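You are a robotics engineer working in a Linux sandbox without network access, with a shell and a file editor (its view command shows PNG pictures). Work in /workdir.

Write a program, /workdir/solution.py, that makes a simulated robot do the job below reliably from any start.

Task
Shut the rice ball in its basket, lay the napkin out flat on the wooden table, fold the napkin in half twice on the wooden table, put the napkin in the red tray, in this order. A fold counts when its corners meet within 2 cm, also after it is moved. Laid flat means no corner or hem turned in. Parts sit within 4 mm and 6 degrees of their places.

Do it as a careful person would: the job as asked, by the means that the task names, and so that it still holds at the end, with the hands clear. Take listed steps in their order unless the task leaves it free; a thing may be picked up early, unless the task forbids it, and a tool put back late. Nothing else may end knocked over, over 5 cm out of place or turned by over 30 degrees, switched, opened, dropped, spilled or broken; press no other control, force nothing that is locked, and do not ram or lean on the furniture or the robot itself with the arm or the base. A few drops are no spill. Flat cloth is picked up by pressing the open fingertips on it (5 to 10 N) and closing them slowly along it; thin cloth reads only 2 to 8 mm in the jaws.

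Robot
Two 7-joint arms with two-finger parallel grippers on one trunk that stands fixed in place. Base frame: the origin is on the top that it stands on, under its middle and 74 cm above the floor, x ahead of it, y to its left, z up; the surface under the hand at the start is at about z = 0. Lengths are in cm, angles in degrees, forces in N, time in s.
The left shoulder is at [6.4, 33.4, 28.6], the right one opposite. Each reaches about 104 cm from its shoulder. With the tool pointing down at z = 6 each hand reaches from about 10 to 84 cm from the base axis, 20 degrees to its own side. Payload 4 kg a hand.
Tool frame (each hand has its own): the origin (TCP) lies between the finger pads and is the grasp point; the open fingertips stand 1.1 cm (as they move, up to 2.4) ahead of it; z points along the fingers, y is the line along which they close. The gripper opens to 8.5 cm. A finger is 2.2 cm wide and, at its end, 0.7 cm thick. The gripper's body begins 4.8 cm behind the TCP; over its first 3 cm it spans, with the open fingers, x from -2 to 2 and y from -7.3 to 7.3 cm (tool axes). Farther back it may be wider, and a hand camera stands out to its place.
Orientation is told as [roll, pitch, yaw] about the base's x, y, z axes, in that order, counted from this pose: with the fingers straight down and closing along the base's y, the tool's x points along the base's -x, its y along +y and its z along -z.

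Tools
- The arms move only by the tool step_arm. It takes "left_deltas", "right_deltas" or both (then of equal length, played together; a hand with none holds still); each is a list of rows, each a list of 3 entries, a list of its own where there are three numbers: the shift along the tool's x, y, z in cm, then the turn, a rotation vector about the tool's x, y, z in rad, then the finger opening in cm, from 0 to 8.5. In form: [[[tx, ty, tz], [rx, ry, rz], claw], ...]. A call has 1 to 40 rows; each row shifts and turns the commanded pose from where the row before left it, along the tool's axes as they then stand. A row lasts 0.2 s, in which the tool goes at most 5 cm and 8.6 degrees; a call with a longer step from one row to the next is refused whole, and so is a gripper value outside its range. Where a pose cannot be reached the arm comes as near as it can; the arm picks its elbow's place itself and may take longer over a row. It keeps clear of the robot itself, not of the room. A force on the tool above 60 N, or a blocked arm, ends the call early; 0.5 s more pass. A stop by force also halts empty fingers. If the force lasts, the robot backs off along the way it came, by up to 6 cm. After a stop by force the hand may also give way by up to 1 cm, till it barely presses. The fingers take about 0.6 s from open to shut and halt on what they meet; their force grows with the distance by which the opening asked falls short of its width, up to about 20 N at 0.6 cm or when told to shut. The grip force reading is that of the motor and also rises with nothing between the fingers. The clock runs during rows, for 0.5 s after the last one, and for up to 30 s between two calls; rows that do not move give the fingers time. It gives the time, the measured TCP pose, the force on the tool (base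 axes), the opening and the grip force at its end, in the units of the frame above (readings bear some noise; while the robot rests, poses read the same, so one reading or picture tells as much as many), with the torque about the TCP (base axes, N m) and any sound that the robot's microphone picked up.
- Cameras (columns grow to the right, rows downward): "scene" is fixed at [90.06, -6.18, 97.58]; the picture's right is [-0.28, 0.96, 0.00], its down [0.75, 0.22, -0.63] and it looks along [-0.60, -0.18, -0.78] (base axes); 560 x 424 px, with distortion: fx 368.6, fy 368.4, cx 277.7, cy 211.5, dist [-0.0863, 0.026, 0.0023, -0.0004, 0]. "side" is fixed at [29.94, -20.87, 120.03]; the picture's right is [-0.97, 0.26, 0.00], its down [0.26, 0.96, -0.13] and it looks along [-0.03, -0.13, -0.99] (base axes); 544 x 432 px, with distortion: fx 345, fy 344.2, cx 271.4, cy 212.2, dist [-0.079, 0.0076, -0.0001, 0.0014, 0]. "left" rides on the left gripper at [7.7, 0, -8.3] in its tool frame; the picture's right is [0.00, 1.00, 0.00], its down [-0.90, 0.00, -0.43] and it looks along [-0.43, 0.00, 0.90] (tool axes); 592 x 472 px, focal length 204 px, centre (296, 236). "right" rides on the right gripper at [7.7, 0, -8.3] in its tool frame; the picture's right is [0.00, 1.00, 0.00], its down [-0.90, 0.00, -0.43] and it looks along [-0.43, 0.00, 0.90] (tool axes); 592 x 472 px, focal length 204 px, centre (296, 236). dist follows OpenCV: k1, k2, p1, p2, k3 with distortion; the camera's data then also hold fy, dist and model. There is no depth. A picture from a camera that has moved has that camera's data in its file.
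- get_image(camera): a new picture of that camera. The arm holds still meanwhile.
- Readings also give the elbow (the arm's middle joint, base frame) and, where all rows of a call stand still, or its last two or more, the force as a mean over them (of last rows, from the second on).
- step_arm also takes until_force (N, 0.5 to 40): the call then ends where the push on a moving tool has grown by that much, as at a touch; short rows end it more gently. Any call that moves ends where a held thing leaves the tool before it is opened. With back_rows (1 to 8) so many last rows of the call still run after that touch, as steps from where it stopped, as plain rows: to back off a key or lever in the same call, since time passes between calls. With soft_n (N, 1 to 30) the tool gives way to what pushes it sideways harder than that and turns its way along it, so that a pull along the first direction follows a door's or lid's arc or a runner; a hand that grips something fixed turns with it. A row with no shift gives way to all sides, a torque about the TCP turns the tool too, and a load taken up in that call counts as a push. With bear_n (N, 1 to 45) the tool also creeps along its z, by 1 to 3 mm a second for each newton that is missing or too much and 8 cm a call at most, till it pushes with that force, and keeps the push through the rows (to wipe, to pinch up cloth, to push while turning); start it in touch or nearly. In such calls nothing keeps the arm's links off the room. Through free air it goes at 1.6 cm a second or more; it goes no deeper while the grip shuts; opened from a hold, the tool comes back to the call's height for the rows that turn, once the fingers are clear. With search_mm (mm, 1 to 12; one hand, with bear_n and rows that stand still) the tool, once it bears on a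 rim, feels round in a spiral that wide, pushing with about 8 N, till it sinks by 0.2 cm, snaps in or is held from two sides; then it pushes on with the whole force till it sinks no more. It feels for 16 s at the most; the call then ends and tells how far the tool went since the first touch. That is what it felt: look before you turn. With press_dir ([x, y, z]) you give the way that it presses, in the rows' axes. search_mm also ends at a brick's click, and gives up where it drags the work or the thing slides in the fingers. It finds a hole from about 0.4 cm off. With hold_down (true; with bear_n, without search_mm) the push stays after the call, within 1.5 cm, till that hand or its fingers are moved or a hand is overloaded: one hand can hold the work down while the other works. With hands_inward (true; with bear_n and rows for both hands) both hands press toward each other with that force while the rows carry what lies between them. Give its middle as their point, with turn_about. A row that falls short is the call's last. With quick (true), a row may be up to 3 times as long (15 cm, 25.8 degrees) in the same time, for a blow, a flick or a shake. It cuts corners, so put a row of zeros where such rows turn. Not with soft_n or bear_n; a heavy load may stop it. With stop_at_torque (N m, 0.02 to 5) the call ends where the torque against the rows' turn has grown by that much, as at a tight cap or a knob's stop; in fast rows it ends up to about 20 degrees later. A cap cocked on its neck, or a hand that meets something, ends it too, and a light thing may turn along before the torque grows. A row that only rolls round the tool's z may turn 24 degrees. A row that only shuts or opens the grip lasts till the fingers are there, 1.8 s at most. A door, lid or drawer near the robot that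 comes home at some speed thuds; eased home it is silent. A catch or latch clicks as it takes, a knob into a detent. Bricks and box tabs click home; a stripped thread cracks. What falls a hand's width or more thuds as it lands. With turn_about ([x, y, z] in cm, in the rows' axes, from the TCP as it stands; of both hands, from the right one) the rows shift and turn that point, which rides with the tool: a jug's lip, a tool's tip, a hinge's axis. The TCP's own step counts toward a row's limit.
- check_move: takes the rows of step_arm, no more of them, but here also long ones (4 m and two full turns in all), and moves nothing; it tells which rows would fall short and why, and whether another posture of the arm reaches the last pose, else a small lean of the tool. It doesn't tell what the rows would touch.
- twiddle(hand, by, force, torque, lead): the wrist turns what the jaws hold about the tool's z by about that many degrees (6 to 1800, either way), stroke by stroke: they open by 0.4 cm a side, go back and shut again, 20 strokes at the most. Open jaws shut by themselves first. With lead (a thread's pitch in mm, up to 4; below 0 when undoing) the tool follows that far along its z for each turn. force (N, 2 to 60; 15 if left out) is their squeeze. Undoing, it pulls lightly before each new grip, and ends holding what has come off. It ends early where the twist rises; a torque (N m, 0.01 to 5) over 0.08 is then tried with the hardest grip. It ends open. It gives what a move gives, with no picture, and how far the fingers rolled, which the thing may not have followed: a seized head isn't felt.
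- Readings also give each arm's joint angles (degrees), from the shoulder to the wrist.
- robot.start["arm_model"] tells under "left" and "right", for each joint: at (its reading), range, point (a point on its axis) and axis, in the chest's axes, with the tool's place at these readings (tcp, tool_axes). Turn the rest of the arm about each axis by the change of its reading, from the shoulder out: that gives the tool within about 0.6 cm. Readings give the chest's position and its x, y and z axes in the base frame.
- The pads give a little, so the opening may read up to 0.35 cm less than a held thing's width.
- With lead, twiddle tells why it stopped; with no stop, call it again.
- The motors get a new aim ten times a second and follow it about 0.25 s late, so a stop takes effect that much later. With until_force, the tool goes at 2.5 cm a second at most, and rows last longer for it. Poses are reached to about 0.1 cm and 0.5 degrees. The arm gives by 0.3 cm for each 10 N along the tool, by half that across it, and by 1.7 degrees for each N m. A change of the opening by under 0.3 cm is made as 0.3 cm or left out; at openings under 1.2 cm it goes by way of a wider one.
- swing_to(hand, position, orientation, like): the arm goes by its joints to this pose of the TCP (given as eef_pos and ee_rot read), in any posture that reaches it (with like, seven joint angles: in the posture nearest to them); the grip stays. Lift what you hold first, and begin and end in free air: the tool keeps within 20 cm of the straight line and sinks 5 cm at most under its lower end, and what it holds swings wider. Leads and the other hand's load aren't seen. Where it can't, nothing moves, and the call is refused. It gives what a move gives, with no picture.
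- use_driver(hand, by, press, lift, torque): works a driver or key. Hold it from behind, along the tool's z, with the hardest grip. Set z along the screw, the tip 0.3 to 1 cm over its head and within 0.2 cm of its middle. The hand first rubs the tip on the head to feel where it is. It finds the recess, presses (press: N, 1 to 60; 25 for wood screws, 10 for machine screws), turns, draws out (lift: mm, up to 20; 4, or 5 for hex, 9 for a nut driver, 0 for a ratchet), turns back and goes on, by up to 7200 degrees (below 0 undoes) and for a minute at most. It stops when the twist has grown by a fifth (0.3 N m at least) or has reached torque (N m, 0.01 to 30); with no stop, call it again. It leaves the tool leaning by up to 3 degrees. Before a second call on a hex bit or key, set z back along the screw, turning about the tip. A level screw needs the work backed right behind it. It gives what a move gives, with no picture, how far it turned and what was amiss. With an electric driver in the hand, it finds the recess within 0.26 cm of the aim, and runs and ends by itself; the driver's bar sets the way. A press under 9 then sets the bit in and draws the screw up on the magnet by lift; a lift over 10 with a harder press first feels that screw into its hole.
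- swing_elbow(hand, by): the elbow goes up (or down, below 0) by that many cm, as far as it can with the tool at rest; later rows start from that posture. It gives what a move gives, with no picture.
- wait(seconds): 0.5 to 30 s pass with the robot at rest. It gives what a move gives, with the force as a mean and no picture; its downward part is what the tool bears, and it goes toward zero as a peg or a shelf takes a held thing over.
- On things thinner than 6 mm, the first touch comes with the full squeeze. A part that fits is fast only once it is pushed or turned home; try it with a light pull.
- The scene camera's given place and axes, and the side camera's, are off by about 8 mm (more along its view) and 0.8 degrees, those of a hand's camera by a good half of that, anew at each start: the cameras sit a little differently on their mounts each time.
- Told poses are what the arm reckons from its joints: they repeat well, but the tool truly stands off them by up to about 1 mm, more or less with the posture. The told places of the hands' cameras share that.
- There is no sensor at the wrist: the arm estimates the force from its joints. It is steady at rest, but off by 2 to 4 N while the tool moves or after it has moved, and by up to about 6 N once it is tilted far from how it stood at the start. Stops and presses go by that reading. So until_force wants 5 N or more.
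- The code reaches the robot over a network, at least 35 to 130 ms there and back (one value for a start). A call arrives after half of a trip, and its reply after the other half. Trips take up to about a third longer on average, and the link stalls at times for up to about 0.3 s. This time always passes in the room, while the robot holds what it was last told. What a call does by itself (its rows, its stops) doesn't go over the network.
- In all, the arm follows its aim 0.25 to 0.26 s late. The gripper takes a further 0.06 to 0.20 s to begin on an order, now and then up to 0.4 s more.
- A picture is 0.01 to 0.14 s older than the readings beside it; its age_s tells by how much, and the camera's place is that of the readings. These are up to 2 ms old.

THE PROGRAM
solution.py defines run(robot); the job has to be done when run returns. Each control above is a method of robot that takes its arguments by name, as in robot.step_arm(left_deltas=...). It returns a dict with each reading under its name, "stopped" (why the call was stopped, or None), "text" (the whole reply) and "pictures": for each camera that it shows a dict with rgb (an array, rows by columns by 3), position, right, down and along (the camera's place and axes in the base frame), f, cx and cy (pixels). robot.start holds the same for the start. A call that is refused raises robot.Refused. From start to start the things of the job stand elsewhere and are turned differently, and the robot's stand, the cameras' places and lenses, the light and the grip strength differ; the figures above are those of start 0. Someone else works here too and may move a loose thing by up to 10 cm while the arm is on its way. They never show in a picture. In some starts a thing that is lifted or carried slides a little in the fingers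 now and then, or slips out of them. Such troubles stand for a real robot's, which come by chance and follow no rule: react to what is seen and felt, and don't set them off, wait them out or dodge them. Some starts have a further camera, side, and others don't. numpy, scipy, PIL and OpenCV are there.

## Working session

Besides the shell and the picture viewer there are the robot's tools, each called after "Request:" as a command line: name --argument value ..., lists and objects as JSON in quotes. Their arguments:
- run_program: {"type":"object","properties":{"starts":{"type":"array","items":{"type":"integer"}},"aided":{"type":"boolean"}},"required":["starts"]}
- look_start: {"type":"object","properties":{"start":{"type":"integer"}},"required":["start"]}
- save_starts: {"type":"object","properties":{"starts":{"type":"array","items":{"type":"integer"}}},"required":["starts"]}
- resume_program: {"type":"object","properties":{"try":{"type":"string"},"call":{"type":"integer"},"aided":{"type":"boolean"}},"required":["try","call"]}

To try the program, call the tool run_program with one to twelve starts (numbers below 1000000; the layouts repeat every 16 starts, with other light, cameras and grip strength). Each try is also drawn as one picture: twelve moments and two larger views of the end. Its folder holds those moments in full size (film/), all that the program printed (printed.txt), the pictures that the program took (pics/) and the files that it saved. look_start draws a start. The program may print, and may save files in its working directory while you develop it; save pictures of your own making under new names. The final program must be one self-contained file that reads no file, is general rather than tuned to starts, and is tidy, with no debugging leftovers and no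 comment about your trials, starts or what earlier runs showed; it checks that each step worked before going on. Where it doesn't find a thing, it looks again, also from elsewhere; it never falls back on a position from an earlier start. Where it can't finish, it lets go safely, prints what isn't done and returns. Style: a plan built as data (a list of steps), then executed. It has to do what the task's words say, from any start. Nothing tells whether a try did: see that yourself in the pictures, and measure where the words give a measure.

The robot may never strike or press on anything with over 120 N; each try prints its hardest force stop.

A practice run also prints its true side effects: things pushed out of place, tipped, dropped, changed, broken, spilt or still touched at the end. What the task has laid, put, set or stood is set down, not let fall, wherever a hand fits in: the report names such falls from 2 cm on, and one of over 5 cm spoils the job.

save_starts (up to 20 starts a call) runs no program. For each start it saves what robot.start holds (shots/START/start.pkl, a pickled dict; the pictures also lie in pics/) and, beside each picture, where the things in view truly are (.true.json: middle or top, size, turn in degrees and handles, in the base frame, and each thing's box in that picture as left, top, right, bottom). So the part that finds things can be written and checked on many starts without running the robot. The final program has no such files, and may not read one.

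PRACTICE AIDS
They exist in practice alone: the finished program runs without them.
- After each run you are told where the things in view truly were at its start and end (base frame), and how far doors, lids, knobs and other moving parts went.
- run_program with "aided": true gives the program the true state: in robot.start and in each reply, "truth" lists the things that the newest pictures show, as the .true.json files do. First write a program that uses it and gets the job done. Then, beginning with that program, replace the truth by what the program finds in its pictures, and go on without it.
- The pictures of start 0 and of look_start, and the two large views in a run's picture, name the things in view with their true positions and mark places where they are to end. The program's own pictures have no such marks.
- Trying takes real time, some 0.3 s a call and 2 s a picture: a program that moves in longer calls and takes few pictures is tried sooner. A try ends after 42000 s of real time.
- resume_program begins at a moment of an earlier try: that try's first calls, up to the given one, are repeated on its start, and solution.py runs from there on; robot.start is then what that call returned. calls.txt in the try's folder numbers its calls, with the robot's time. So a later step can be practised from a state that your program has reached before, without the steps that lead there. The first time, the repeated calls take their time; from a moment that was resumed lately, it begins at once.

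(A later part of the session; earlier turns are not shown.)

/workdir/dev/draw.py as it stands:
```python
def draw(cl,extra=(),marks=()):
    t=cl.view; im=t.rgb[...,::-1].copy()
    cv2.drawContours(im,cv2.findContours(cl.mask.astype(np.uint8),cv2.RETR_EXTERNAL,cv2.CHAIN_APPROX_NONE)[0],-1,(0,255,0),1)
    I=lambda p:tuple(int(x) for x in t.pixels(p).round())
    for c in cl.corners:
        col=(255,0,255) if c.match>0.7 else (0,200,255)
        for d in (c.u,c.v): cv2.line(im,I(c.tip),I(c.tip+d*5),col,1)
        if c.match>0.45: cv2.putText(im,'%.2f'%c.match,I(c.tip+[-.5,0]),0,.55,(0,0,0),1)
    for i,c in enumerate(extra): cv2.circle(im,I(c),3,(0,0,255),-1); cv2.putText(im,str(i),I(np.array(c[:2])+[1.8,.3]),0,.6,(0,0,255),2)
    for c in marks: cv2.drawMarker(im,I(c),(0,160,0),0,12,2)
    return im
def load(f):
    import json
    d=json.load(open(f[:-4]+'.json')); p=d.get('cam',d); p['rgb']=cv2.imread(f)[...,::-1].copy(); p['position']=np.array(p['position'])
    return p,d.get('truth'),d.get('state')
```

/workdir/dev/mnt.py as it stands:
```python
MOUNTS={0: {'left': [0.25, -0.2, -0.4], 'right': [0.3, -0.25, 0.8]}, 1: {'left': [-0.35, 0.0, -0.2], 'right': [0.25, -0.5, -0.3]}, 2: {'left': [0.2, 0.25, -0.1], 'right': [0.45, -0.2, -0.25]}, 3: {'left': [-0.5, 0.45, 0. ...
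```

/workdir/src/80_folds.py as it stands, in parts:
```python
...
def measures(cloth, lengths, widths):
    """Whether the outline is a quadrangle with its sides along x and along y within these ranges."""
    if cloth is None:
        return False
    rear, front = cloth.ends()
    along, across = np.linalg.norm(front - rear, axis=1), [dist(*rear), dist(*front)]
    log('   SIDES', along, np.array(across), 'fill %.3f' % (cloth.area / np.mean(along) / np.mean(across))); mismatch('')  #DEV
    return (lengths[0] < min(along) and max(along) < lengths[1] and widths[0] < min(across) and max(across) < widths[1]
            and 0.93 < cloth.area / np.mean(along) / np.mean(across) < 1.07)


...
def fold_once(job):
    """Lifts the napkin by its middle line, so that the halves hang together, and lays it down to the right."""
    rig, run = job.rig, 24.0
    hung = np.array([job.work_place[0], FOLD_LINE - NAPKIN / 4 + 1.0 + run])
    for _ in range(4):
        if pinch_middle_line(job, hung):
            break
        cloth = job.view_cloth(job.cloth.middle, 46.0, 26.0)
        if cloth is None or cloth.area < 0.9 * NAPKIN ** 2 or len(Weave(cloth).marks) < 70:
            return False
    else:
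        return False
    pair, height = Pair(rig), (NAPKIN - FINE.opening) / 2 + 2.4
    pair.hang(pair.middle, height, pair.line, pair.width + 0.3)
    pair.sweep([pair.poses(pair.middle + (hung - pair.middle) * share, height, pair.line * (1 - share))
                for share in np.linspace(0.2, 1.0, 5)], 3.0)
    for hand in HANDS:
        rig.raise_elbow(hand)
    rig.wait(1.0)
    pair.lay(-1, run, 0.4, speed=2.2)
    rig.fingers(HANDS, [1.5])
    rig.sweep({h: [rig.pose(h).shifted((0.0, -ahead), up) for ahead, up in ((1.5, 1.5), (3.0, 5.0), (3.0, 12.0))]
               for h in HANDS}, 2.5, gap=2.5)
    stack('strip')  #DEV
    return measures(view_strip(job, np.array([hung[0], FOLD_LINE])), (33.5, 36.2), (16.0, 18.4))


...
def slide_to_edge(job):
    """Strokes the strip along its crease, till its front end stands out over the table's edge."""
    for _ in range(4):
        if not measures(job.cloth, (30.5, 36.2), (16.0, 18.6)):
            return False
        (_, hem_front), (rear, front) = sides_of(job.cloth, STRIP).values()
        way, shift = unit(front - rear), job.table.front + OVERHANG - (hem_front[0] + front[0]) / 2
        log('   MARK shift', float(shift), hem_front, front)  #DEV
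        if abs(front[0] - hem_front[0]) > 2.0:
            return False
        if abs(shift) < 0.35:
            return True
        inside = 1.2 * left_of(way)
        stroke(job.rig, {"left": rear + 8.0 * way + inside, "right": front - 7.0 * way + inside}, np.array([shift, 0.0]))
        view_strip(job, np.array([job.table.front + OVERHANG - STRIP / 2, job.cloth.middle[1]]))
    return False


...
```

```bash
cd /workdir; cat src/70_flatten.py; cat dev/hooks.py dev/from.py dev/full.py dev/bv.sh dev/build.sh dev/st.sh
```

```text
# ---------------------------------------------------------------- laying the napkin out

CORNER_DEPTH = 1.3       # how far inside its tip a corner is taken
HEM_STEP = 9.0           # how far from a corner the crumpled napkin is taken by its hem


def find_napkin(job):
    """Looks at the napkin from straight above it; it is sought all over if need be."""
    for spot in [job.places["napkin"]] + job.lookouts() if "napkin" in job.places else job.lookouts():
        for _ in range(3):
            spot = np.clip(spot, (12.0, job.table.right + 12.0), (job.table.front - 10.0, 5.0))
            cloth = job.view_cloth(spot, 46.0 if spot[1] > -45.0 else 38.0, 26.0)
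            if cloth is None:
                break
            if dist(cloth.middle, spot) < 7.0:
                return cloth
            spot = cloth.middle
        if cloth:
            return cloth
    raise Failed("the napkin is not to be seen")


def take_corners(job, corners, way):
    """Squeezes each corner, given by its tip and the way into the cloth, between the fingertips.

    That draws in the hem, so each hand gives way toward the other as it closes. The hands
    are set so that they can go on to lay the cloth forward (way 1) or backward.
    """
    rig, aims = job.rig, {}
    for hand, (tip, inward) in corners.items():
        spot, yaw, side = tip + inward * CORNER_DEPTH, heading(inward), SIDE[hand]
        if not job.has_room(spot):
            return False
        path = [job.work_place + (ahead, side * NAPKIN / 2) for ahead in (-22.0, 22.0)]
        yaw = rig.pick_yaw(hand, spot, yaw, wrap(-side * (90.0 + 45.0 * way) - yaw), path)
        aims[hand] = rig.reachable(hand, spot, 0.0, yaw)
    for within in (1.5, 2.5):
        hover(rig, aims, CORNER.opening, 10.0)
        grips = dict(aims)
        for hand, (tip, _) in corners.items():
            cloth = job.cloth_below(hand)
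            corner = cloth and cloth.corner_at(tip, within)
            log('   CORNER', hand, tip, corner and (corner.tip - tip) * 10)  #DEV
            if corner:
                grips[hand] = aims[hand].shifted(corner.tip - tip)
            elif cloth is None or np.linalg.norm(cloth.outline - tip, axis=1).min() > 2.0:
                return False
        left, right = ((grips.get(h) or rig.pose(h)).tips[:2] for h in HANDS)
        give = unit(right - left) * 0.75 * (CORNER_DEPTH + FINGER_WIDTH / 2)
        if pinch(rig, grips, CORNER, {"left": give, "right": -give}):
            return True
        let_go(rig, grips)
    return False


def lay_curtain(job, way):
    """Lets the napkin hang from the hem between the hands and lays it down, forward (way 1) or backward.

    Backward, it is drawn up over the table's front edge, which combs out corners that are turned under.
    """
    pair = Pair(job.rig, left=-45.0 * way, right=45.0 * way)
    end = job.work_place + (way * (NAPKIN / 2 - 1.0), 0.0)
    run = NAPKIN + 4.5 if way > 0 else job.table.front + 5.0 - end[0]
    pair.hang(end - (way * run, 0.0), NAPKIN + 0.5, -90.0, min(pair.width, 28.0))
    pair.tighten(NAPKIN - 1.8)
    if way > 0:
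        pair.lay(way, run)
    else:
        pair.follow(way, ((1.0, 28.0), (13.0, 25.0), (26.0, 16.0), (run - 1.5, 2.5), (run, 0.3)))


def corner_grip(cloth, point):
    """The tip and the way into the cloth at a corner of the outline, true or not."""
    corner = cloth.corner_at(point)
    if corner:
        return corner.tip, unit(corner.u + corner.v)
    near = cloth.mask & (np.linalg.norm(cloth.view.grid - point, axis=-1) < 5.0)
    return point, unit(cloth.view.grid[near].mean(0) - point)


def lift_by_hem(job):
    """Takes the napkin by a hem, a little way from its best corner; gives whether that hem is blue, or None."""
    rig, cloth = job.rig, job.cloth
    line, choices = cloth.outline, []
    for corner in cloth.corners:
        at = np.linalg.norm(line - corner.tip, axis=1).argmin()
        for sense, hem, blue in ((1, corner.u, corner.blue[0]), (-1, corner.v, corner.blue[1])):
            middle, along = fit_line(line[(at + sense * (int(10 * HEM_STEP) + np.arange(-25, 25))) % len(line)])
            straight = (middle - corner.tip) @ hem - 2 * abs(cross(hem, middle - corner.tip)) + 5 * along @ hem
            inward = left_of(along) * sense
            spot = middle + inward * 1.8
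            if job.has_room(spot):
                choices.append((60 * corner.match + straight, spot, inward, blue))
    if not choices:
        free = [spot for spot in cloth.view.grid[cloth.depth > 1.5][::20] if job.has_room(spot)]
        if not free:
            raise Failed("the napkin lies where no hand can take it")
        choices = [(0.0, min(free, key=lambda spot: dist(spot, job.work_place)), toward(90.0), 0)]
    _, spot, inward, blue = max(choices, key=lambda choice: choice[0])
    grip = rig.reachable("right", spot, 0.0, rig.pick_yaw("right", spot, heading(inward)))
    log('   Q', spot, 'blue', blue)  #DEV
    hover(rig, {"right": grip}, DEEP.opening, 6.0)
    return blue if pinch(rig, {"right": grip}, DEEP) else None


def trail_napkin(job):
    """Lets the napkin hang from the right hand and trails it over the table; gives where its end should lie."""
    rig, held = job.rig, job.rig.pose("right")
    arm, start = rig.arms["right"], job.work_place + (-3.0, 15.0)
    arc = [arm.base + 28.0 * toward(bearing) for bearing in np.arange(arm.bearing(held.p), 10.0, 35.0)]
    places = arc or [held.p[:2]]
    yaws = np.linspace(held.yaw, 180.0, len(places) + 1)
    rig.go("right", held.shifted(z=17.0), *[pose(p, 50.0, yaw) for p, yaw in zip(places, yaws)],
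           tip_pose(start, 43.0, 180.0), speed=4.5)
    rig.raise_elbow("right")
    nap('hang')  #DEV
    end = max(start[1] - 50.0, -38.0)
    path = ((0.1, 35.0), (0.2, 31.0), (0.55, 26.0), (0.9, 14.0), (1.0, 13.0))
    rig.go("right", *[tip_pose((start[0], start[1] + share * (end - start[1])), height, 180.0) for share, height in path],
           speed=3.0)
    return np.array([start[0], end + 26.0])


def untangle(job):
    """Opens a crumpled napkin.

    Hung from a hem near one corner, its lowest point is the opposite corner. Stretched
    between the two and laid down, it shows a third corner, next to the second one.
    """
    rig = job.rig
    blue = lift_by_hem(job)
    if blue is None:
        return
    trail = trail_napkin(job)
    job.places["napkin"] = trail - (0.0, 10.0)
    cloth = job.cloth_in(job.picture_over("left", trail, 30.0, 90.0), trail, 22.0)
    if cloth is None or not holding(rig, ["right"]):
        return
    held = rig.pose("right").tips[:2]
    far = max(cloth.outline, key=lambda point: dist(point, held))
    corner = next((c for c in cloth.corners if dist(c.tip, held) > dist(far, held) - 5.0), None)
    way = 1
    if corner and corner.blue[0] != corner.blue[1]:
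        hem, other = (corner.u, corner.v) if corner.blue[0] != blue else (corner.v, corner.u)
        way = 1 if hem[0] < other[0] else -1
    log('   A', corner and corner.match, corner and corner.blue, 'way', way)  #DEV
    if not take_corners(job, {"left": corner_grip(cloth, corner.tip if corner else far)}, -way):
        return
    pair, run = Pair(rig, left=0.0), 31.0
    pair.hang(job.work_place + (-way * run / 2, 0.0), 30.0, -90.0, min(pair.width, 36.0))
    pair.tighten(42.0)
    pair.lay(way, run, 1.5)
    let_go(rig, ["right"])
    job.places["napkin"] = job.work_place
    cloth = job.cloth_in(job.picture_over("right", job.work_place - (0.0, 7.0), 38.0), job.work_place, 26.0)
    if cloth is None or not holding(rig, ["left"]):
        return
    held = rig.pose("left").tips[:2]
    free = [c for c in cloth.corners if 22.0 < dist(c.tip, held) < 37.0 and min((held - c.tip) * (way, 1)) > 10.0]
    log('   D', [(round(c.match, 2), c.blue) for c in free])  #DEV
    if free and take_corners(job, {"right": corner_grip(cloth, free[0].tip)}, -way):
        lay_curtain(job, -way)


def best_hem(job):
    """The side of the outline whose ends look most like true corners, by the hand that is to take each end."""
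    cloth, choices = job.cloth, []
    quad, weave = cloth.quad(), Weave(cloth)
    matches = [corner.match if corner else 0.2 for corner in map(cloth.corner_at, quad)]
    if weave.whole:
        matches = [min(max(match, 0.6), 1.2 - 0.6 * weave.shortfall(end)) for match, end in zip(matches, quad)]
    for i in range(4):
        for left, right, combed in ((i, i - 1, False), (i - 1, i, True)):
            length = dist(quad[left], quad[right])
            lengthwise = abs(unit(quad[left] - quad[right])[0])
            free = all(job.has_room(quad[k] + unit(cloth.middle - quad[k]) * CORNER_DEPTH) for k in (left, right))
            if 22.0 < length < NAPKIN + 2.5 and quad[left][1] > quad[right][1] - 12.0 and free:
                worth = 2 * min(matches[left], matches[right]) + matches[left] + matches[right]
                choices.append((worth + 0.15 * min(length, NAPKIN - 0.5) - 0.2 * lengthwise + 0.5 * combed, left, right))
    log('   HEMS', np.array(matches) * 10, quad, choices and max(choices))  #DEV
    return dict(zip(HANDS, quad[list(max(choices)[1:])])) if choices else None


def lay_again(job, ends):
    """Takes the napkin by the ends of a hem and lays it down anew, so that the rest is brushed out."""
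    way = 1 if cross(ends["right"] - ends["left"], job.cloth.middle - ends["left"]) < 0 else -1
    if take_corners(job, {hand: corner_grip(job.cloth, end) for hand, end in ends.items()}, way):
        job.places["napkin"] = job.work_place
        lay_curtain(job, way)


def smooth(job):
    """Draws the open napkin a little way by its front or rear hem, which pulls out ridges and ripples."""
    way = -1 if job.cloth.middle[0] > job.work_place[0] - 1.0 else 1
    left, right = job.cloth.ends()[way > 0]
    ahead = left_of(unit(right - left)) * way
    spots = {"left": left + unit(right - left) * 5.0, "right": right + unit(left - right) * 5.0}
    stroke(job.rig, {hand: spot - 2.8 * ahead for hand, spot in spots.items()}, 3.0 * ahead)


def lies_flat(job):
    cloth = job.cloth
    log('   FLAT? area %.3f' % (cloth.area / NAPKIN ** 2), 'marks', len(Weave(cloth).marks), 'spread', Weave(cloth).spread_out(), TRUTH.get('napkin', {}).get('lies_open'), 'off', cloth.middle - job.work_place)  #DEV
    return cloth.area > 0.96 * NAPKIN ** 2 and Weave(cloth).spread_out()


def lay_out(job):
    """One more attempt at opening the napkin, by the way that fits how it lies."""
    if job.cloth is None:
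        find_napkin(job)
    job.layings += 1
    half_open = job.cloth.area > (0.6 if job.layings % 3 else 0.8) * NAPKIN ** 2
    ends = best_hem(job) if half_open and dist(job.cloth.middle, job.work_place) < 14.0 else None
    if ends:
        lay_again(job, ends)
    else:
        untangle(job)
    drop_cloth(job.rig)
    find_napkin(job)
    lies_flat(job)  #DEV
    for least in (0.9, 0.97):
        if job.cloth.area < least * NAPKIN ** 2 or dist(job.cloth.middle, job.work_place) > 7.0:
            break
        smooth(job)
        find_napkin(job)
        if lies_flat(job):
            return True
    return False


# ---- dev overlay
import time as _time, json as _json, builtins as _b
_LOG=open('log.txt','a')
def log(*a):
    _LOG.write(' '.join(str(np.round(x,1).tolist()) if isinstance(x,np.ndarray) else ('%.2f'%x if isinstance(x,float) else str(x)) for x in a).replace(', ',',')+'\n'); _LOG.flush()
TRUTH={}
class Spy:
    def __init__(s,r):
        s.r=r; s.Refused=r.Refused; s.start=s.last=r.start; s.n=0; s.t0=_time.time(); s.keep(r.start)
    def keep(s,o):
        for x in o.get('truth') or []: TRUTH[x['name']]=x
    def __getattr__(s,name):
        f=getattr(s.r,name)
        def call(**kw):
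            s.n+=1
            try: o=f(**kw)
            except s.Refused as e:
                log('#%d'%s.n,name,'REFUSED',str(e)[:200]); raise
            s.keep(o)
            if name=='get_image':
                p=o['pictures'][kw['camera']]
                cv2.imwrite('p%03d_%s.png'%(s.n,kw['camera']),p['rgb'][...,::-1])
                _json.dump({'cam':{k:(v.tolist() if isinstance(v,np.ndarray) else v) for k,v in p.items() if k!='rgb'},'truth':TRUTH,'state':{k:v for k,v in getattr(s,'last',s.start).items() if k.startswith(('left_','right_'))}},open('p%03d_%s.json'%(s.n,kw['camera']),'w'))
                log('#%d'%s.n,'pic',kw['camera'])
            elif name!='check_move':
                s.last=o
                hs=[h for h in HANDS if h+'_deltas' in kw or kw.get('hand')==h]
                extra=[l for l in o['text'].split('\n') if not l.startswith(('left_','right_','chest','time_s','left joints','right joints'))]
                log('#%d t=%.1f %s'%(s.n,o['time_s'],name[:5]),*['%s %s %s g%.2f/%.0f F%s el%s j7=%.0f'%(h[0].upper(),np.round(o[h+'_eef_pos'],1).tolist(),np.round(o[h+'_ee_rot']).astype(int).tolist(),o[h+'_finger_gap'],o[h+'_grasp_force'],np.round(o[h+'_force']).astype(int).tolist(),np.round(o[h+'_elbow']).astype(int).tolist(),o[h+'_joint angles'][6]) for h in hs],'!! '+' / '.join(extra)[:260] if extra else '')
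            return o
        return call
def nap(tag=''):
    n=TRUTH.get('napkin')
    if n: log('   NAP',tag,n['own_corners'],n['lies_open'],'top',n['top_z'])
def own(): return np.array(TRUTH['napkin']['own_corners'],float) if 'napkin' in TRUTH else np.zeros((4,3))
LAY=[[42.8, -52.2], [45.5, -45.8], [43.6, -55.7], [45.6, -49.8], [45.1, -48.1], [50.1, -52.0], [46.8, -57.5], [46.9, -50.3], [43.1, -49.0], [47.6, -50.3], [46.6, -53.7], [43.1, -51.7], [50.1, -47.3], [44.1, -49.5], [44.6, -47.0], [50.4, -50.7]]
def layout():
    return int(np.argmin(np.linalg.norm(np.array(LAY)-TRUTH['rice basket']['centre'][:2],axis=1)))
def mismatch(tag):
    if 'napkin' in TRUTH:
        oc=own(); log('   MISS',tag,sorted(round(dist(oc[i],oc[j]),1) for i in range(4) for j in range(i)),'top',TRUTH['napkin']['top_z'],'open',TRUTH['napkin']['lies_open'])
SHOWN=[0]
def show(cl):
    SHOWN[0]+=1; nap('v%02d'%SHOWN[0])
    if cl is not None: cv2.imwrite('v%02d.png'%SHOWN[0],draw(cl,own() if 'napkin' in TRUTH else np.zeros((0,3))))
def resumed(robot):
    robot=Spy(robot); job=Job(robot); T=TRUTH; job.rig.picture('scene'); tb=T['wooden table']['top']
    job.table=Table(tb[0]+39.85,tb[1]+69.5); job.tray=job.tray_home=Tray(np.array(T['red tray']['centre'][:2]),wrap(T['red tray']['yaw'],90))
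    job.rig.mounts={h:np.array(m) for h,m in MOUNTS[layout()].items()}; job.places['napkin']=C()
    return job
def stack(tag):
    if 'napkin' not in TRUTH: return
    c=own(); m=np.median(c[:,:2],0)
    log('   ST',tag,'%.1f/%.1f'%(max(dist(a,b) for a in c for b in c),max(dist(a[:2],b[:2]) for a in c for b in c)),' '.join('(%.1f %.1f|%.1f)'%(*(p[:2]-m),p[2]) for p in c),'o%.2f t%.1f'%(TRUTH['napkin']['lies_open'],TRUTH['napkin']['top_z']))
def truth_of(name): return np.array(TRUTH.get({'rice ball':'sticky rice ball','lid':'woven lid','basket':'rice basket'}[name],{}).get('centre',[0,0])[:2])
def C(): return np.array(TRUTH['napkin']['centre'][:2])
def rel(rig,tag):
    if 'napkin' not in TRUTH: return
    c=own(); out=[]
    for h in HANDS:
        at=rig.pose(h)
        for i in range(4):
            if dist(c[i],at.tips)<7: out.append('%s c%d %s'%(h[0],i,np.round((c[i]-at.tips)@at.axes,1).tolist()))
    log('   MARK rel',tag,*out)
def run(robot):
    job=resumed(robot); job.layings=1; names=[s.name for s in PLAN]; index=[s.act.__name__ for s in PLAN].index(V['first'])
    if V.get('park'): make_room(job)
    if V['first'] in ('slide_to_edge','fold_again'): view_strip(job,C())
    elif V['first'] in ('lay_out','fold_once'): find_napkin(job)
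    for _ in range(V.get('steps',8)):
        step=PLAN[index]; worked=step.act(job); log('STEP',step.act.__name__,worked,'call',job.rig.robot.n); log('   MARK STEP',step.act.__name__,worked)
        if step.act.__name__==V.get('last','put_in_tray') or not(worked or V.get('redo')): break
        index=index+1 if worked else names.index(step.back or step.name)
def verdict(job,step,worked):
    if step.act is lay_out and not worked and job.layings>=V.get('most',7): raise Failed('dev: enough layings')
    if step.act in (check_folds,put_in_tray) and V.get('once'): return True
    return worked
#!/bin/bash
# bv.sh experiment "dict args"
cd /workdir; echo "V=dict($2)" > dev/var.py; dev/build.sh dev/var.py $1
#!/bin/bash
# build.sh [experiment files]: src parts + dev hooks + experiment
cd /workdir; cat src/*.py dev/hooks.py dev/draw.py dev/mnt.py "$@" > solution.py; python3 -m py_compile solution.py && python3 -m pyflakes solution.py 2>/dev/null | head
#!/bin/bash
cd /workdir; for d in $(ls -d runs/* | tail -${1:-1}); do echo "== ${d#runs/}"; grep -hE "^   (ST|MARK|PINCH|MISS|ERR)|!!|REFUSED" $d/log.txt | grep -v "mean force" | sed -E 's/^ +//; s/^ST //; s/ bias.*//; s/^(#[0-9]+).*!!/\1/' | cut -c1-175; grep -A30 Traceback $d/printed.txt | tail -4; done
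```

```bash
cd /workdir; cat dev/off.py dev/t18.py; ls runs | tail -20
```

```text
"""offline helpers: exec the built solution; iterate logged views"""
import re,glob,json,os,sys
os.chdir('/workdir')
import subprocess
_src=''.join(open(f).read() for f in sorted(glob.glob('src/*.py')))
_src='\n'.join(l for l in _src.split('\n') if not l.rstrip().endswith('#DEV'))
exec(_src); exec(open('dev/draw.py').read())
def events(d):
    """yields (kind, line, last picture file, mounts)"""
    cal={'left':[],'right':[]}; pic=None
    for l in open(d+'/log.txt'):
        m=re.match(r'   CAL (\w+) (\[.*\])',l)
        if m: cal[m[1]].append(np.array(eval(m[2]))/10)
        m=re.match(r'#(\d+) pic (\w+)',l)
        if m: pic=(d+'/p%03d_%s.png'%(int(m[1]),m[2]),m[2])
        yield l,pic,cal
def picture_of(pic,cal):
    p,truth,st=load(pic[0]); h=pic[1]
    if h in cal:
        p=dict(remounted(p,np.mean(cal[h][-2:],0) if cal[h] else np.zeros(3)),gap=st[h+'_finger_gap'])
    return p,truth,st
def cloth_of(p,truth,half=26.,z=.1,centre=None,tray=True,least=60.):
    tb=truth['wooden table']['top']; table=Table(tb[0]+39.85,tb[1]+69.5)
    view=TopView(p,truth['napkin']['centre'][:2] if centre is None else centre,half,z); al=table.holds(view.grid,-.1)
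    for b in ((6.4,33.4),(6.4,-33.4)): al&=np.linalg.norm(view.grid-b,axis=-1)>7
    tr=Tray(np.array(truth['red tray']['centre'][:2]),truth['red tray']['yaw']).covers(view.grid,.7)
    return Cloth.find(view,al&~tr if tray else al,least,tr)
exec(open('/workdir/dev/off.py').read()); exec(open('dev/mnt.py').read())
d='runs/070_start135'; tiles=[]
for n in (32,33,35,36,38,39):
    f=glob.glob(d+'/p%03d_*.png'%n)[0]; h=f[:-4].split('_')[-1]
    p,T,st=picture_of((f,h),{h:[np.array(MOUNTS[7][h])]})
    oc=np.array(T['napkin']['own_corners']); c=np.array([27.,2 if h=='left' else -12.])
    v=TopView(p,c,8,.3,.04); im=v.rgb[...,::-1].copy(); im[~v.seen]//=3
    for o in oc[:2]: cv2.circle(im,tuple(int(x) for x in v.pixels(o)),3,(0,0,255),-1)
    print(n,h,np.round(p['position'],1)); tiles.append(im)
cv2.imwrite('v/a.png',np.vstack([np.hstack(tiles[0::2]),np.hstack(tiles[1::2])]))
062_start140
063_start140
064_start135
065_start135
066_start135
067_start135
068_start135
069_start144
069_start145
069_start146
069_start147
069_start148
069_start149
069_start150
069_start151
069_start152
069_start153
069_start154
069_start155
070_start135
```

```bash
cd /workdir; grep -nE "SIDES|MISS|STEP|ST strip|ERR|HOVER|FLAT" runs/069_start154/log.txt | cut -c1-200 | sed -n 1,60p; cat dev/draw.py; cat dev/sum.sh dev/crop.py dev/mounts.py
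```

```text
18:STEP look_about True t=17 call 11
53:STEP put_ball_in_basket True t=58 call 38
74:STEP shut_basket True t=82 call 53
75:STEP clear_tray True t=82 call 53
88:STEP make_room True t=98 call 63
143:   FLAT? area 0.652 marks 59 spread False 0.62 off [-6.3,-0.6]
144:STEP lay_out False t=170 call 98
171:   FLAT? area 0.692 marks 65 spread False 0.67 off [-4.7,0.6]
172:STEP lay_out False t=201 call 113
234:   FLAT? area 0.697 marks 67 spread False 0.67 off [4.1,1.1]
235:STEP lay_out False t=282 call 151
266:   FLAT? area 0.952 marks 93 spread False 0.92 off [-0.0,0.2]
277:   FLAT? area 0.999 marks 98 spread True 0.97 off [-2.3,-0.1]
279:STEP lay_out True t=344 call 176
285:   HOVER left [-0.0,0.1]
287:   HOVER right [-0.0,0.1]
297:   ERR [1.0,0.1]
306:   ST strip 35.5/35.5 (-17.6 -0.2|0.4) (-17.7 0.2|0.6) (17.8 0.2|0.1) (17.6 -0.9|0.1) o0.50 t1.5
313:   SIDES [35.0,36.3] [17.8,17.7] fill 1.012
314:   MISS  [0.5,1.1,35.2,35.3,35.4,35.5] top 1.50 open 0.50
315:STEP fold_once False t=383 call 198
380:   FLAT? area 0.445 marks 39 spread False 0.42 off [-8.6,-0.6]
381:STEP lay_out False t=468 call 238
443:   FLAT? area 0.725 marks 72 spread False 0.70 off [-0.2,-2.1]
444:STEP lay_out False t=548 call 276
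475:   FLAT? area 0.917 marks 92 spread False 0.88 off [-1.2,-1.1]
486:   FLAT? area 0.947 marks 92 spread False 0.91 off [1.0,-1.0]
487:STEP lay_out False t=607 call 301
def draw(cl,extra=(),marks=()):
    t=cl.view; im=t.rgb[...,::-1].copy()
    cv2.drawContours(im,cv2.findContours(cl.mask.astype(np.uint8),cv2.RETR_EXTERNAL,cv2.CHAIN_APPROX_NONE)[0],-1,(0,255,0),1)
    I=lambda p:tuple(int(x) for x in t.pixels(p).round())
    for c in cl.corners:
        col=(255,0,255) if c.match>0.7 else (0,200,255)
        for d in (c.u,c.v): cv2.line(im,I(c.tip),I(c.tip+d*5),col,1)
        if c.match>0.45: cv2.putText(im,'%.2f'%c.match,I(c.tip+[-.5,0]),0,.55,(0,0,0),1)
    for i,c in enumerate(extra): cv2.circle(im,I(c),3,(0,0,255),-1); cv2.putText(im,str(i),I(np.array(c[:2])+[1.8,.3]),0,.6,(0,0,255),2)
    for c in marks: cv2.drawMarker(im,I(c),(0,160,0),0,12,2)
    return im
def load(f):
    import json
    d=json.load(open(f[:-4]+'.json')); p=d.get('cam',d); p['rgb']=cv2.imread(f)[...,::-1].copy(); p['position']=np.array(p['position'])
    return p,d.get('truth'),d.get('state')
#!/bin/bash
# sum.sh run pattern
for d in $(ls -d /workdir/runs/$1_start* | sort -V); do echo -n "${d##*start}: "; grep -E "$2" $d/log.txt | sed -E 's/^ +//; s/array//g' | cut -c1-${3:-70} | tr '\n' '|'; echo; done
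"""crop.py out cols tile  run:start:pic[:half[:dx:dy | cN]] ... : top views with the outline"""
exec(open('/workdir/dev/off.py').read())
out,cols,w=sys.argv[1],int(sys.argv[2]),int(sys.argv[3]); tiles=[]
for a in sys.argv[4:]:
    a=a.split(':'); d='runs/%s_start%s'%(a[0],a[1])
    for l,pic,cal in events(d):
        if pic and int(pic[0].split('/p')[-1][:3])==int(a[2]): break
    p,T,st=picture_of(pic,cal); half=float(a[3]) if len(a)>3 else 22.; oc=np.array(T['napkin']['own_corners'])
    c=oc[int(a[4][1:])][:2] if len(a)>4 else np.array(T['napkin']['centre'][:2])
    if half<12: im=TopView(p,c,half,.2,half*2/w).rgb[...,::-1].copy(); [cv2.circle(im,tuple(int(x) for x in ((o[:2]-c+half)/half/2*w)[::-1]),3,(0,0,255),-1) for o in oc]
    else: im=draw(cloth_of(p,T,half,centre=c,tray=False,least=12.),oc)
    im=cv2.resize(im,(w,w),interpolation=cv2.INTER_AREA); cv2.putText(im,':'.join(a[1:3]),(3,14),0,.5,(0,0,0),3); cv2.putText(im,':'.join(a[1:3]),(3,14),0,.5,(0,255,0),1); tiles.append(im)
while len(tiles)%cols: tiles.append(0*tiles[0])
cv2.imwrite(out,np.vstack([np.hstack(tiles[i:i+cols]) for i in range(0,len(tiles),cols)]))
"""mounts.py RUN -> dev/mnt.py : MOUNTS by layout"""
import sys,glob,re,numpy as np,os
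out={}
for run in sys.argv[1:]:
  for d in sorted(glob.glob('/workdir/runs/%s_start*'%run)):
    cal={'left':[],'right':[]}
    for l in open(d+'/log.txt'):
        m=re.match(r'   CAL (\w+) (\[.*\])',l)
        if m: cal[m[1]].append(np.array(eval(m[2]))/10)
    out[int(d.split('start')[1])%16]={h:np.mean(v[-2:],0).round(2).tolist() for h,v in cal.items()}
open('/workdir/dev/mnt.py','w').write('MOUNTS=%r\n'%out)
```

```bash
cd /workdir; sed -i 's/(33.5, 36.2), (16.0, 18.4))/(33.5, 36.9), (16.0, 18.6))/; s/(30.5, 36.2), (16.0, 18.6))/(30.5, 36.9), (16.0, 18.8))/; s/np.mean(across) < 1.07)/np.mean(across) < 1.13)/' src/80_folds.py; grep -n "36.9\|1.13" src/80_folds.py | cut -c1-120; dev/bv.sh dev/full.py "once=1"; cat dev/mock.py | head -60; timeout 500 python3 dev/mock.py 0 2>&1 | tail -5
```

```text
30:            and 0.93 < cloth.area / np.mean(along) / np.mean(across) < 1.13)
84:    return measures(view_strip(job, np.array([hung[0], FOLD_LINE])), (33.5, 36.9), (16.0, 18.6))
111:        if not measures(job.cloth, (30.5, 36.9), (16.0, 18.8)):
"""Kinematic stand-in that only exercises code paths: mock.py start"""
import pickle,sys,json,os,copy,numpy as np,cv2
from scipy.spatial.transform import Rotation as R
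n=int(sys.argv[1]); src=open('/workdir/solution.py').read()
st=pickle.load(open('/workdir/shots/%d/start.pkl'%n,'rb'))
things={t['name']:t for f in ('scene','left','right') for t in json.load(open('/workdir/shots/%d/pics/000_%s.true.json'%(n,f)))['things']}
os.makedirs('/tmp/mock',exist_ok=True); os.chdir('/tmp/mock'); os.system('rm -f /tmp/mock/*')
G={}; exec(compile(src,'solution.py','exec'),G)
D=np.diag([-1.,1,-1])
class Robot:
    class Refused(Exception): pass
    def __init__(s):
        s.s={k:v for k,v in st.items() if k!='pictures'}; s.start=dict(st,truth=list(things.values())); s.c=np.array(things['napkin']['centre'][:2]) if not os.environ.get("FLAT") else np.array([35.,-2.]); s.a=0.; s.n=0
        s.arms={h:G['Arm'](st,h) for h in ('left','right')}
    def out(s):
        s.s['time_s']+=0.5; nap=things['napkin']; c,si=np.cos(s.a),np.sin(s.a)
        nap['own_corners']=[[*(s.c+17.5*np.array([c*a-si*b,si*a+c*b])).round(1).tolist(),0.1] for a,b in ((1,1),(-1,1),(-1,-1),(1,-1))]; nap['centre']=[*s.c,0]; nap['lies_open']=1.0 if s.s['time_s']>150 else 0.5
        return dict(copy.deepcopy(s.s),stopped=None,text='',truth=list(things.values()),pictures={})
    def put(s,h,p,M):
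        s.s[h+'_eef_pos']=list(map(float,p)); s.s[h+'_ee_rot']=R.from_matrix(M@D).as_euler('xyz',degrees=True).tolist()
        a=s.arms[h]; b=a.bearing(p-M[:,2]*31); yaw=np.degrees(np.arctan2(-M[1,0],-M[0,0])); j=(yaw-b)%360-180
        if abs(j)>172: print('WRIST STOP',h,np.round(p),round(yaw),'call',s.n)
        if np.linalg.norm(p-M[:,2]*31-a.shoulder)<24.5: print('TOO NEAR',h,np.round(p),'call',s.n)
        s.s[h+'_joint angles']=[0]*6+[j*a.axes[0,2]]; s.s[h+'_elbow']=[*(a.base+0.3*((p-M[:,2]*31)[:2]-a.base)),60]
    def get(s,h): return np.array(s.s[h+'_eef_pos']),R.from_euler('xyz',s.s[h+'_ee_rot'],degrees=True).as_matrix()@D
    def step_arm(s,left_deltas=None,right_deltas=None,**o):
        s.n+=1; json.dumps([left_deltas,right_deltas,o])
        if left_deltas and right_deltas: assert len(left_deltas)==len(right_deltas)
        for h,rows in (('left',left_deltas),('right',right_deltas)):
            if not rows: continue
            assert 1<=len(rows)<=40; p,M=s.get(h)
            for t,r,g in rows:
                assert np.linalg.norm(t)<=5 and np.linalg.norm(r)<=np.radians(8.6) and 0<=g<=8.5,(t,r,g)
                p=p+M@t; M=M@R.from_rotvec(r).as_matrix(); s.put(h,p,M)
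                if h=='right' and g==0 and p[2]>40: s.c=np.array([things['wooden table']['top'][0]+19,-4])
            s.s[h+'_finger_gap']=max(g,0.2)
        if 'bear_n' in o: assert 1<=o['bear_n']<=45
        s.s['time_s']+=0.2*len(left_deltas or right_deltas); return s.out()
    def swing_to(s,hand,position,orientation,like=None):
        s.n+=1; print('swing',hand,'call',s.n); s.put(hand,np.array(position),R.from_euler('xyz',orientation,degrees=True).as_matrix()@D); s.s['time_s']+=6; return s.out()
    def swing_elbow(s,hand,by): s.n+=1; return s.out()
    def wait(s,seconds): s.n+=1; assert seconds>=.5; return s.out()
    def get_image(s,camera):
        s.n+=1; pic=dict(st['pictures'][camera])
        if camera in ('left','right'):
            p,M=s.get(camera); A=np.array([[0,1,0],[-.9026,0,-.4305],[-.4305,0,.9026]])@M.T; c=p+M@[7.7,0,-8.3]
            v,u=np.mgrid[0:472,0:592]; d=np.stack([(u-296)/204,(v-236)/204,np.ones(u.shape)],-1)@A; P=c+d*(-c[2]/np.minimum(d[...,2:],-1e-3))
            q=(P[...,:2]-s.c+17.5)/1.75; ins=(abs(P[...,:2]-s.c)<getattr(s,"half",(17.5,17.5))).all(-1); k=(q//1%2).sum(-1).astype(int)
            im=np.where(ins[...,None],np.array([[235,232,225],[185,185,200],[70,95,175]])[k],[215,175,125]).astype(np.uint8)
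            pic.update(rgb=cv2.GaussianBlur(im,(0,0),.7),position=c,right=A[0],down=A[1],along=A[2])
        return dict(s.out(),pictures={camera:pic})
r=Robot(); tb=things['wooden table']['top']; TR=[G['Tray'](np.array(things['red tray']['centre'][:2]),G['wrap'](things['red tray']['yaw'],90))]
P=lambda k:np.array(things[k]['centre'][:2])
G['find_table']=lambda p:G['Table'](tb[0]+39,tb[1]+69.5); G['mount_error']=lambda *a:np.zeros(3)
G['find_tray']=lambda p,t,c,h:TR[0]
G['find_basket']=lambda *a:P('rice basket')
G['find_ball']=lambda p,t,c,h,foot=.5:P('sticky rice ball' if foot==.5 else 'rice basket')
G['find_lid']=lambda p,t,c,h,foot=.5:P('woven lid' if foot==.5 else 'rice basket')
_step=r.step_arm; HELD=[0]
def step(left_deltas=None,right_deltas=None,**o):
swing left call 165
swing left call 211
swing left call 216
Not done (dev: enough layings): lay the napkin out flat; fold the napkin in half; slide the napkin's end over the table's edge; fold the napkin in half again; check both folds; turn the napkin's open side to the table's edge; bring the tray; put the napkin in the tray; slide the tray back.
done 663.2999999999998 316
```

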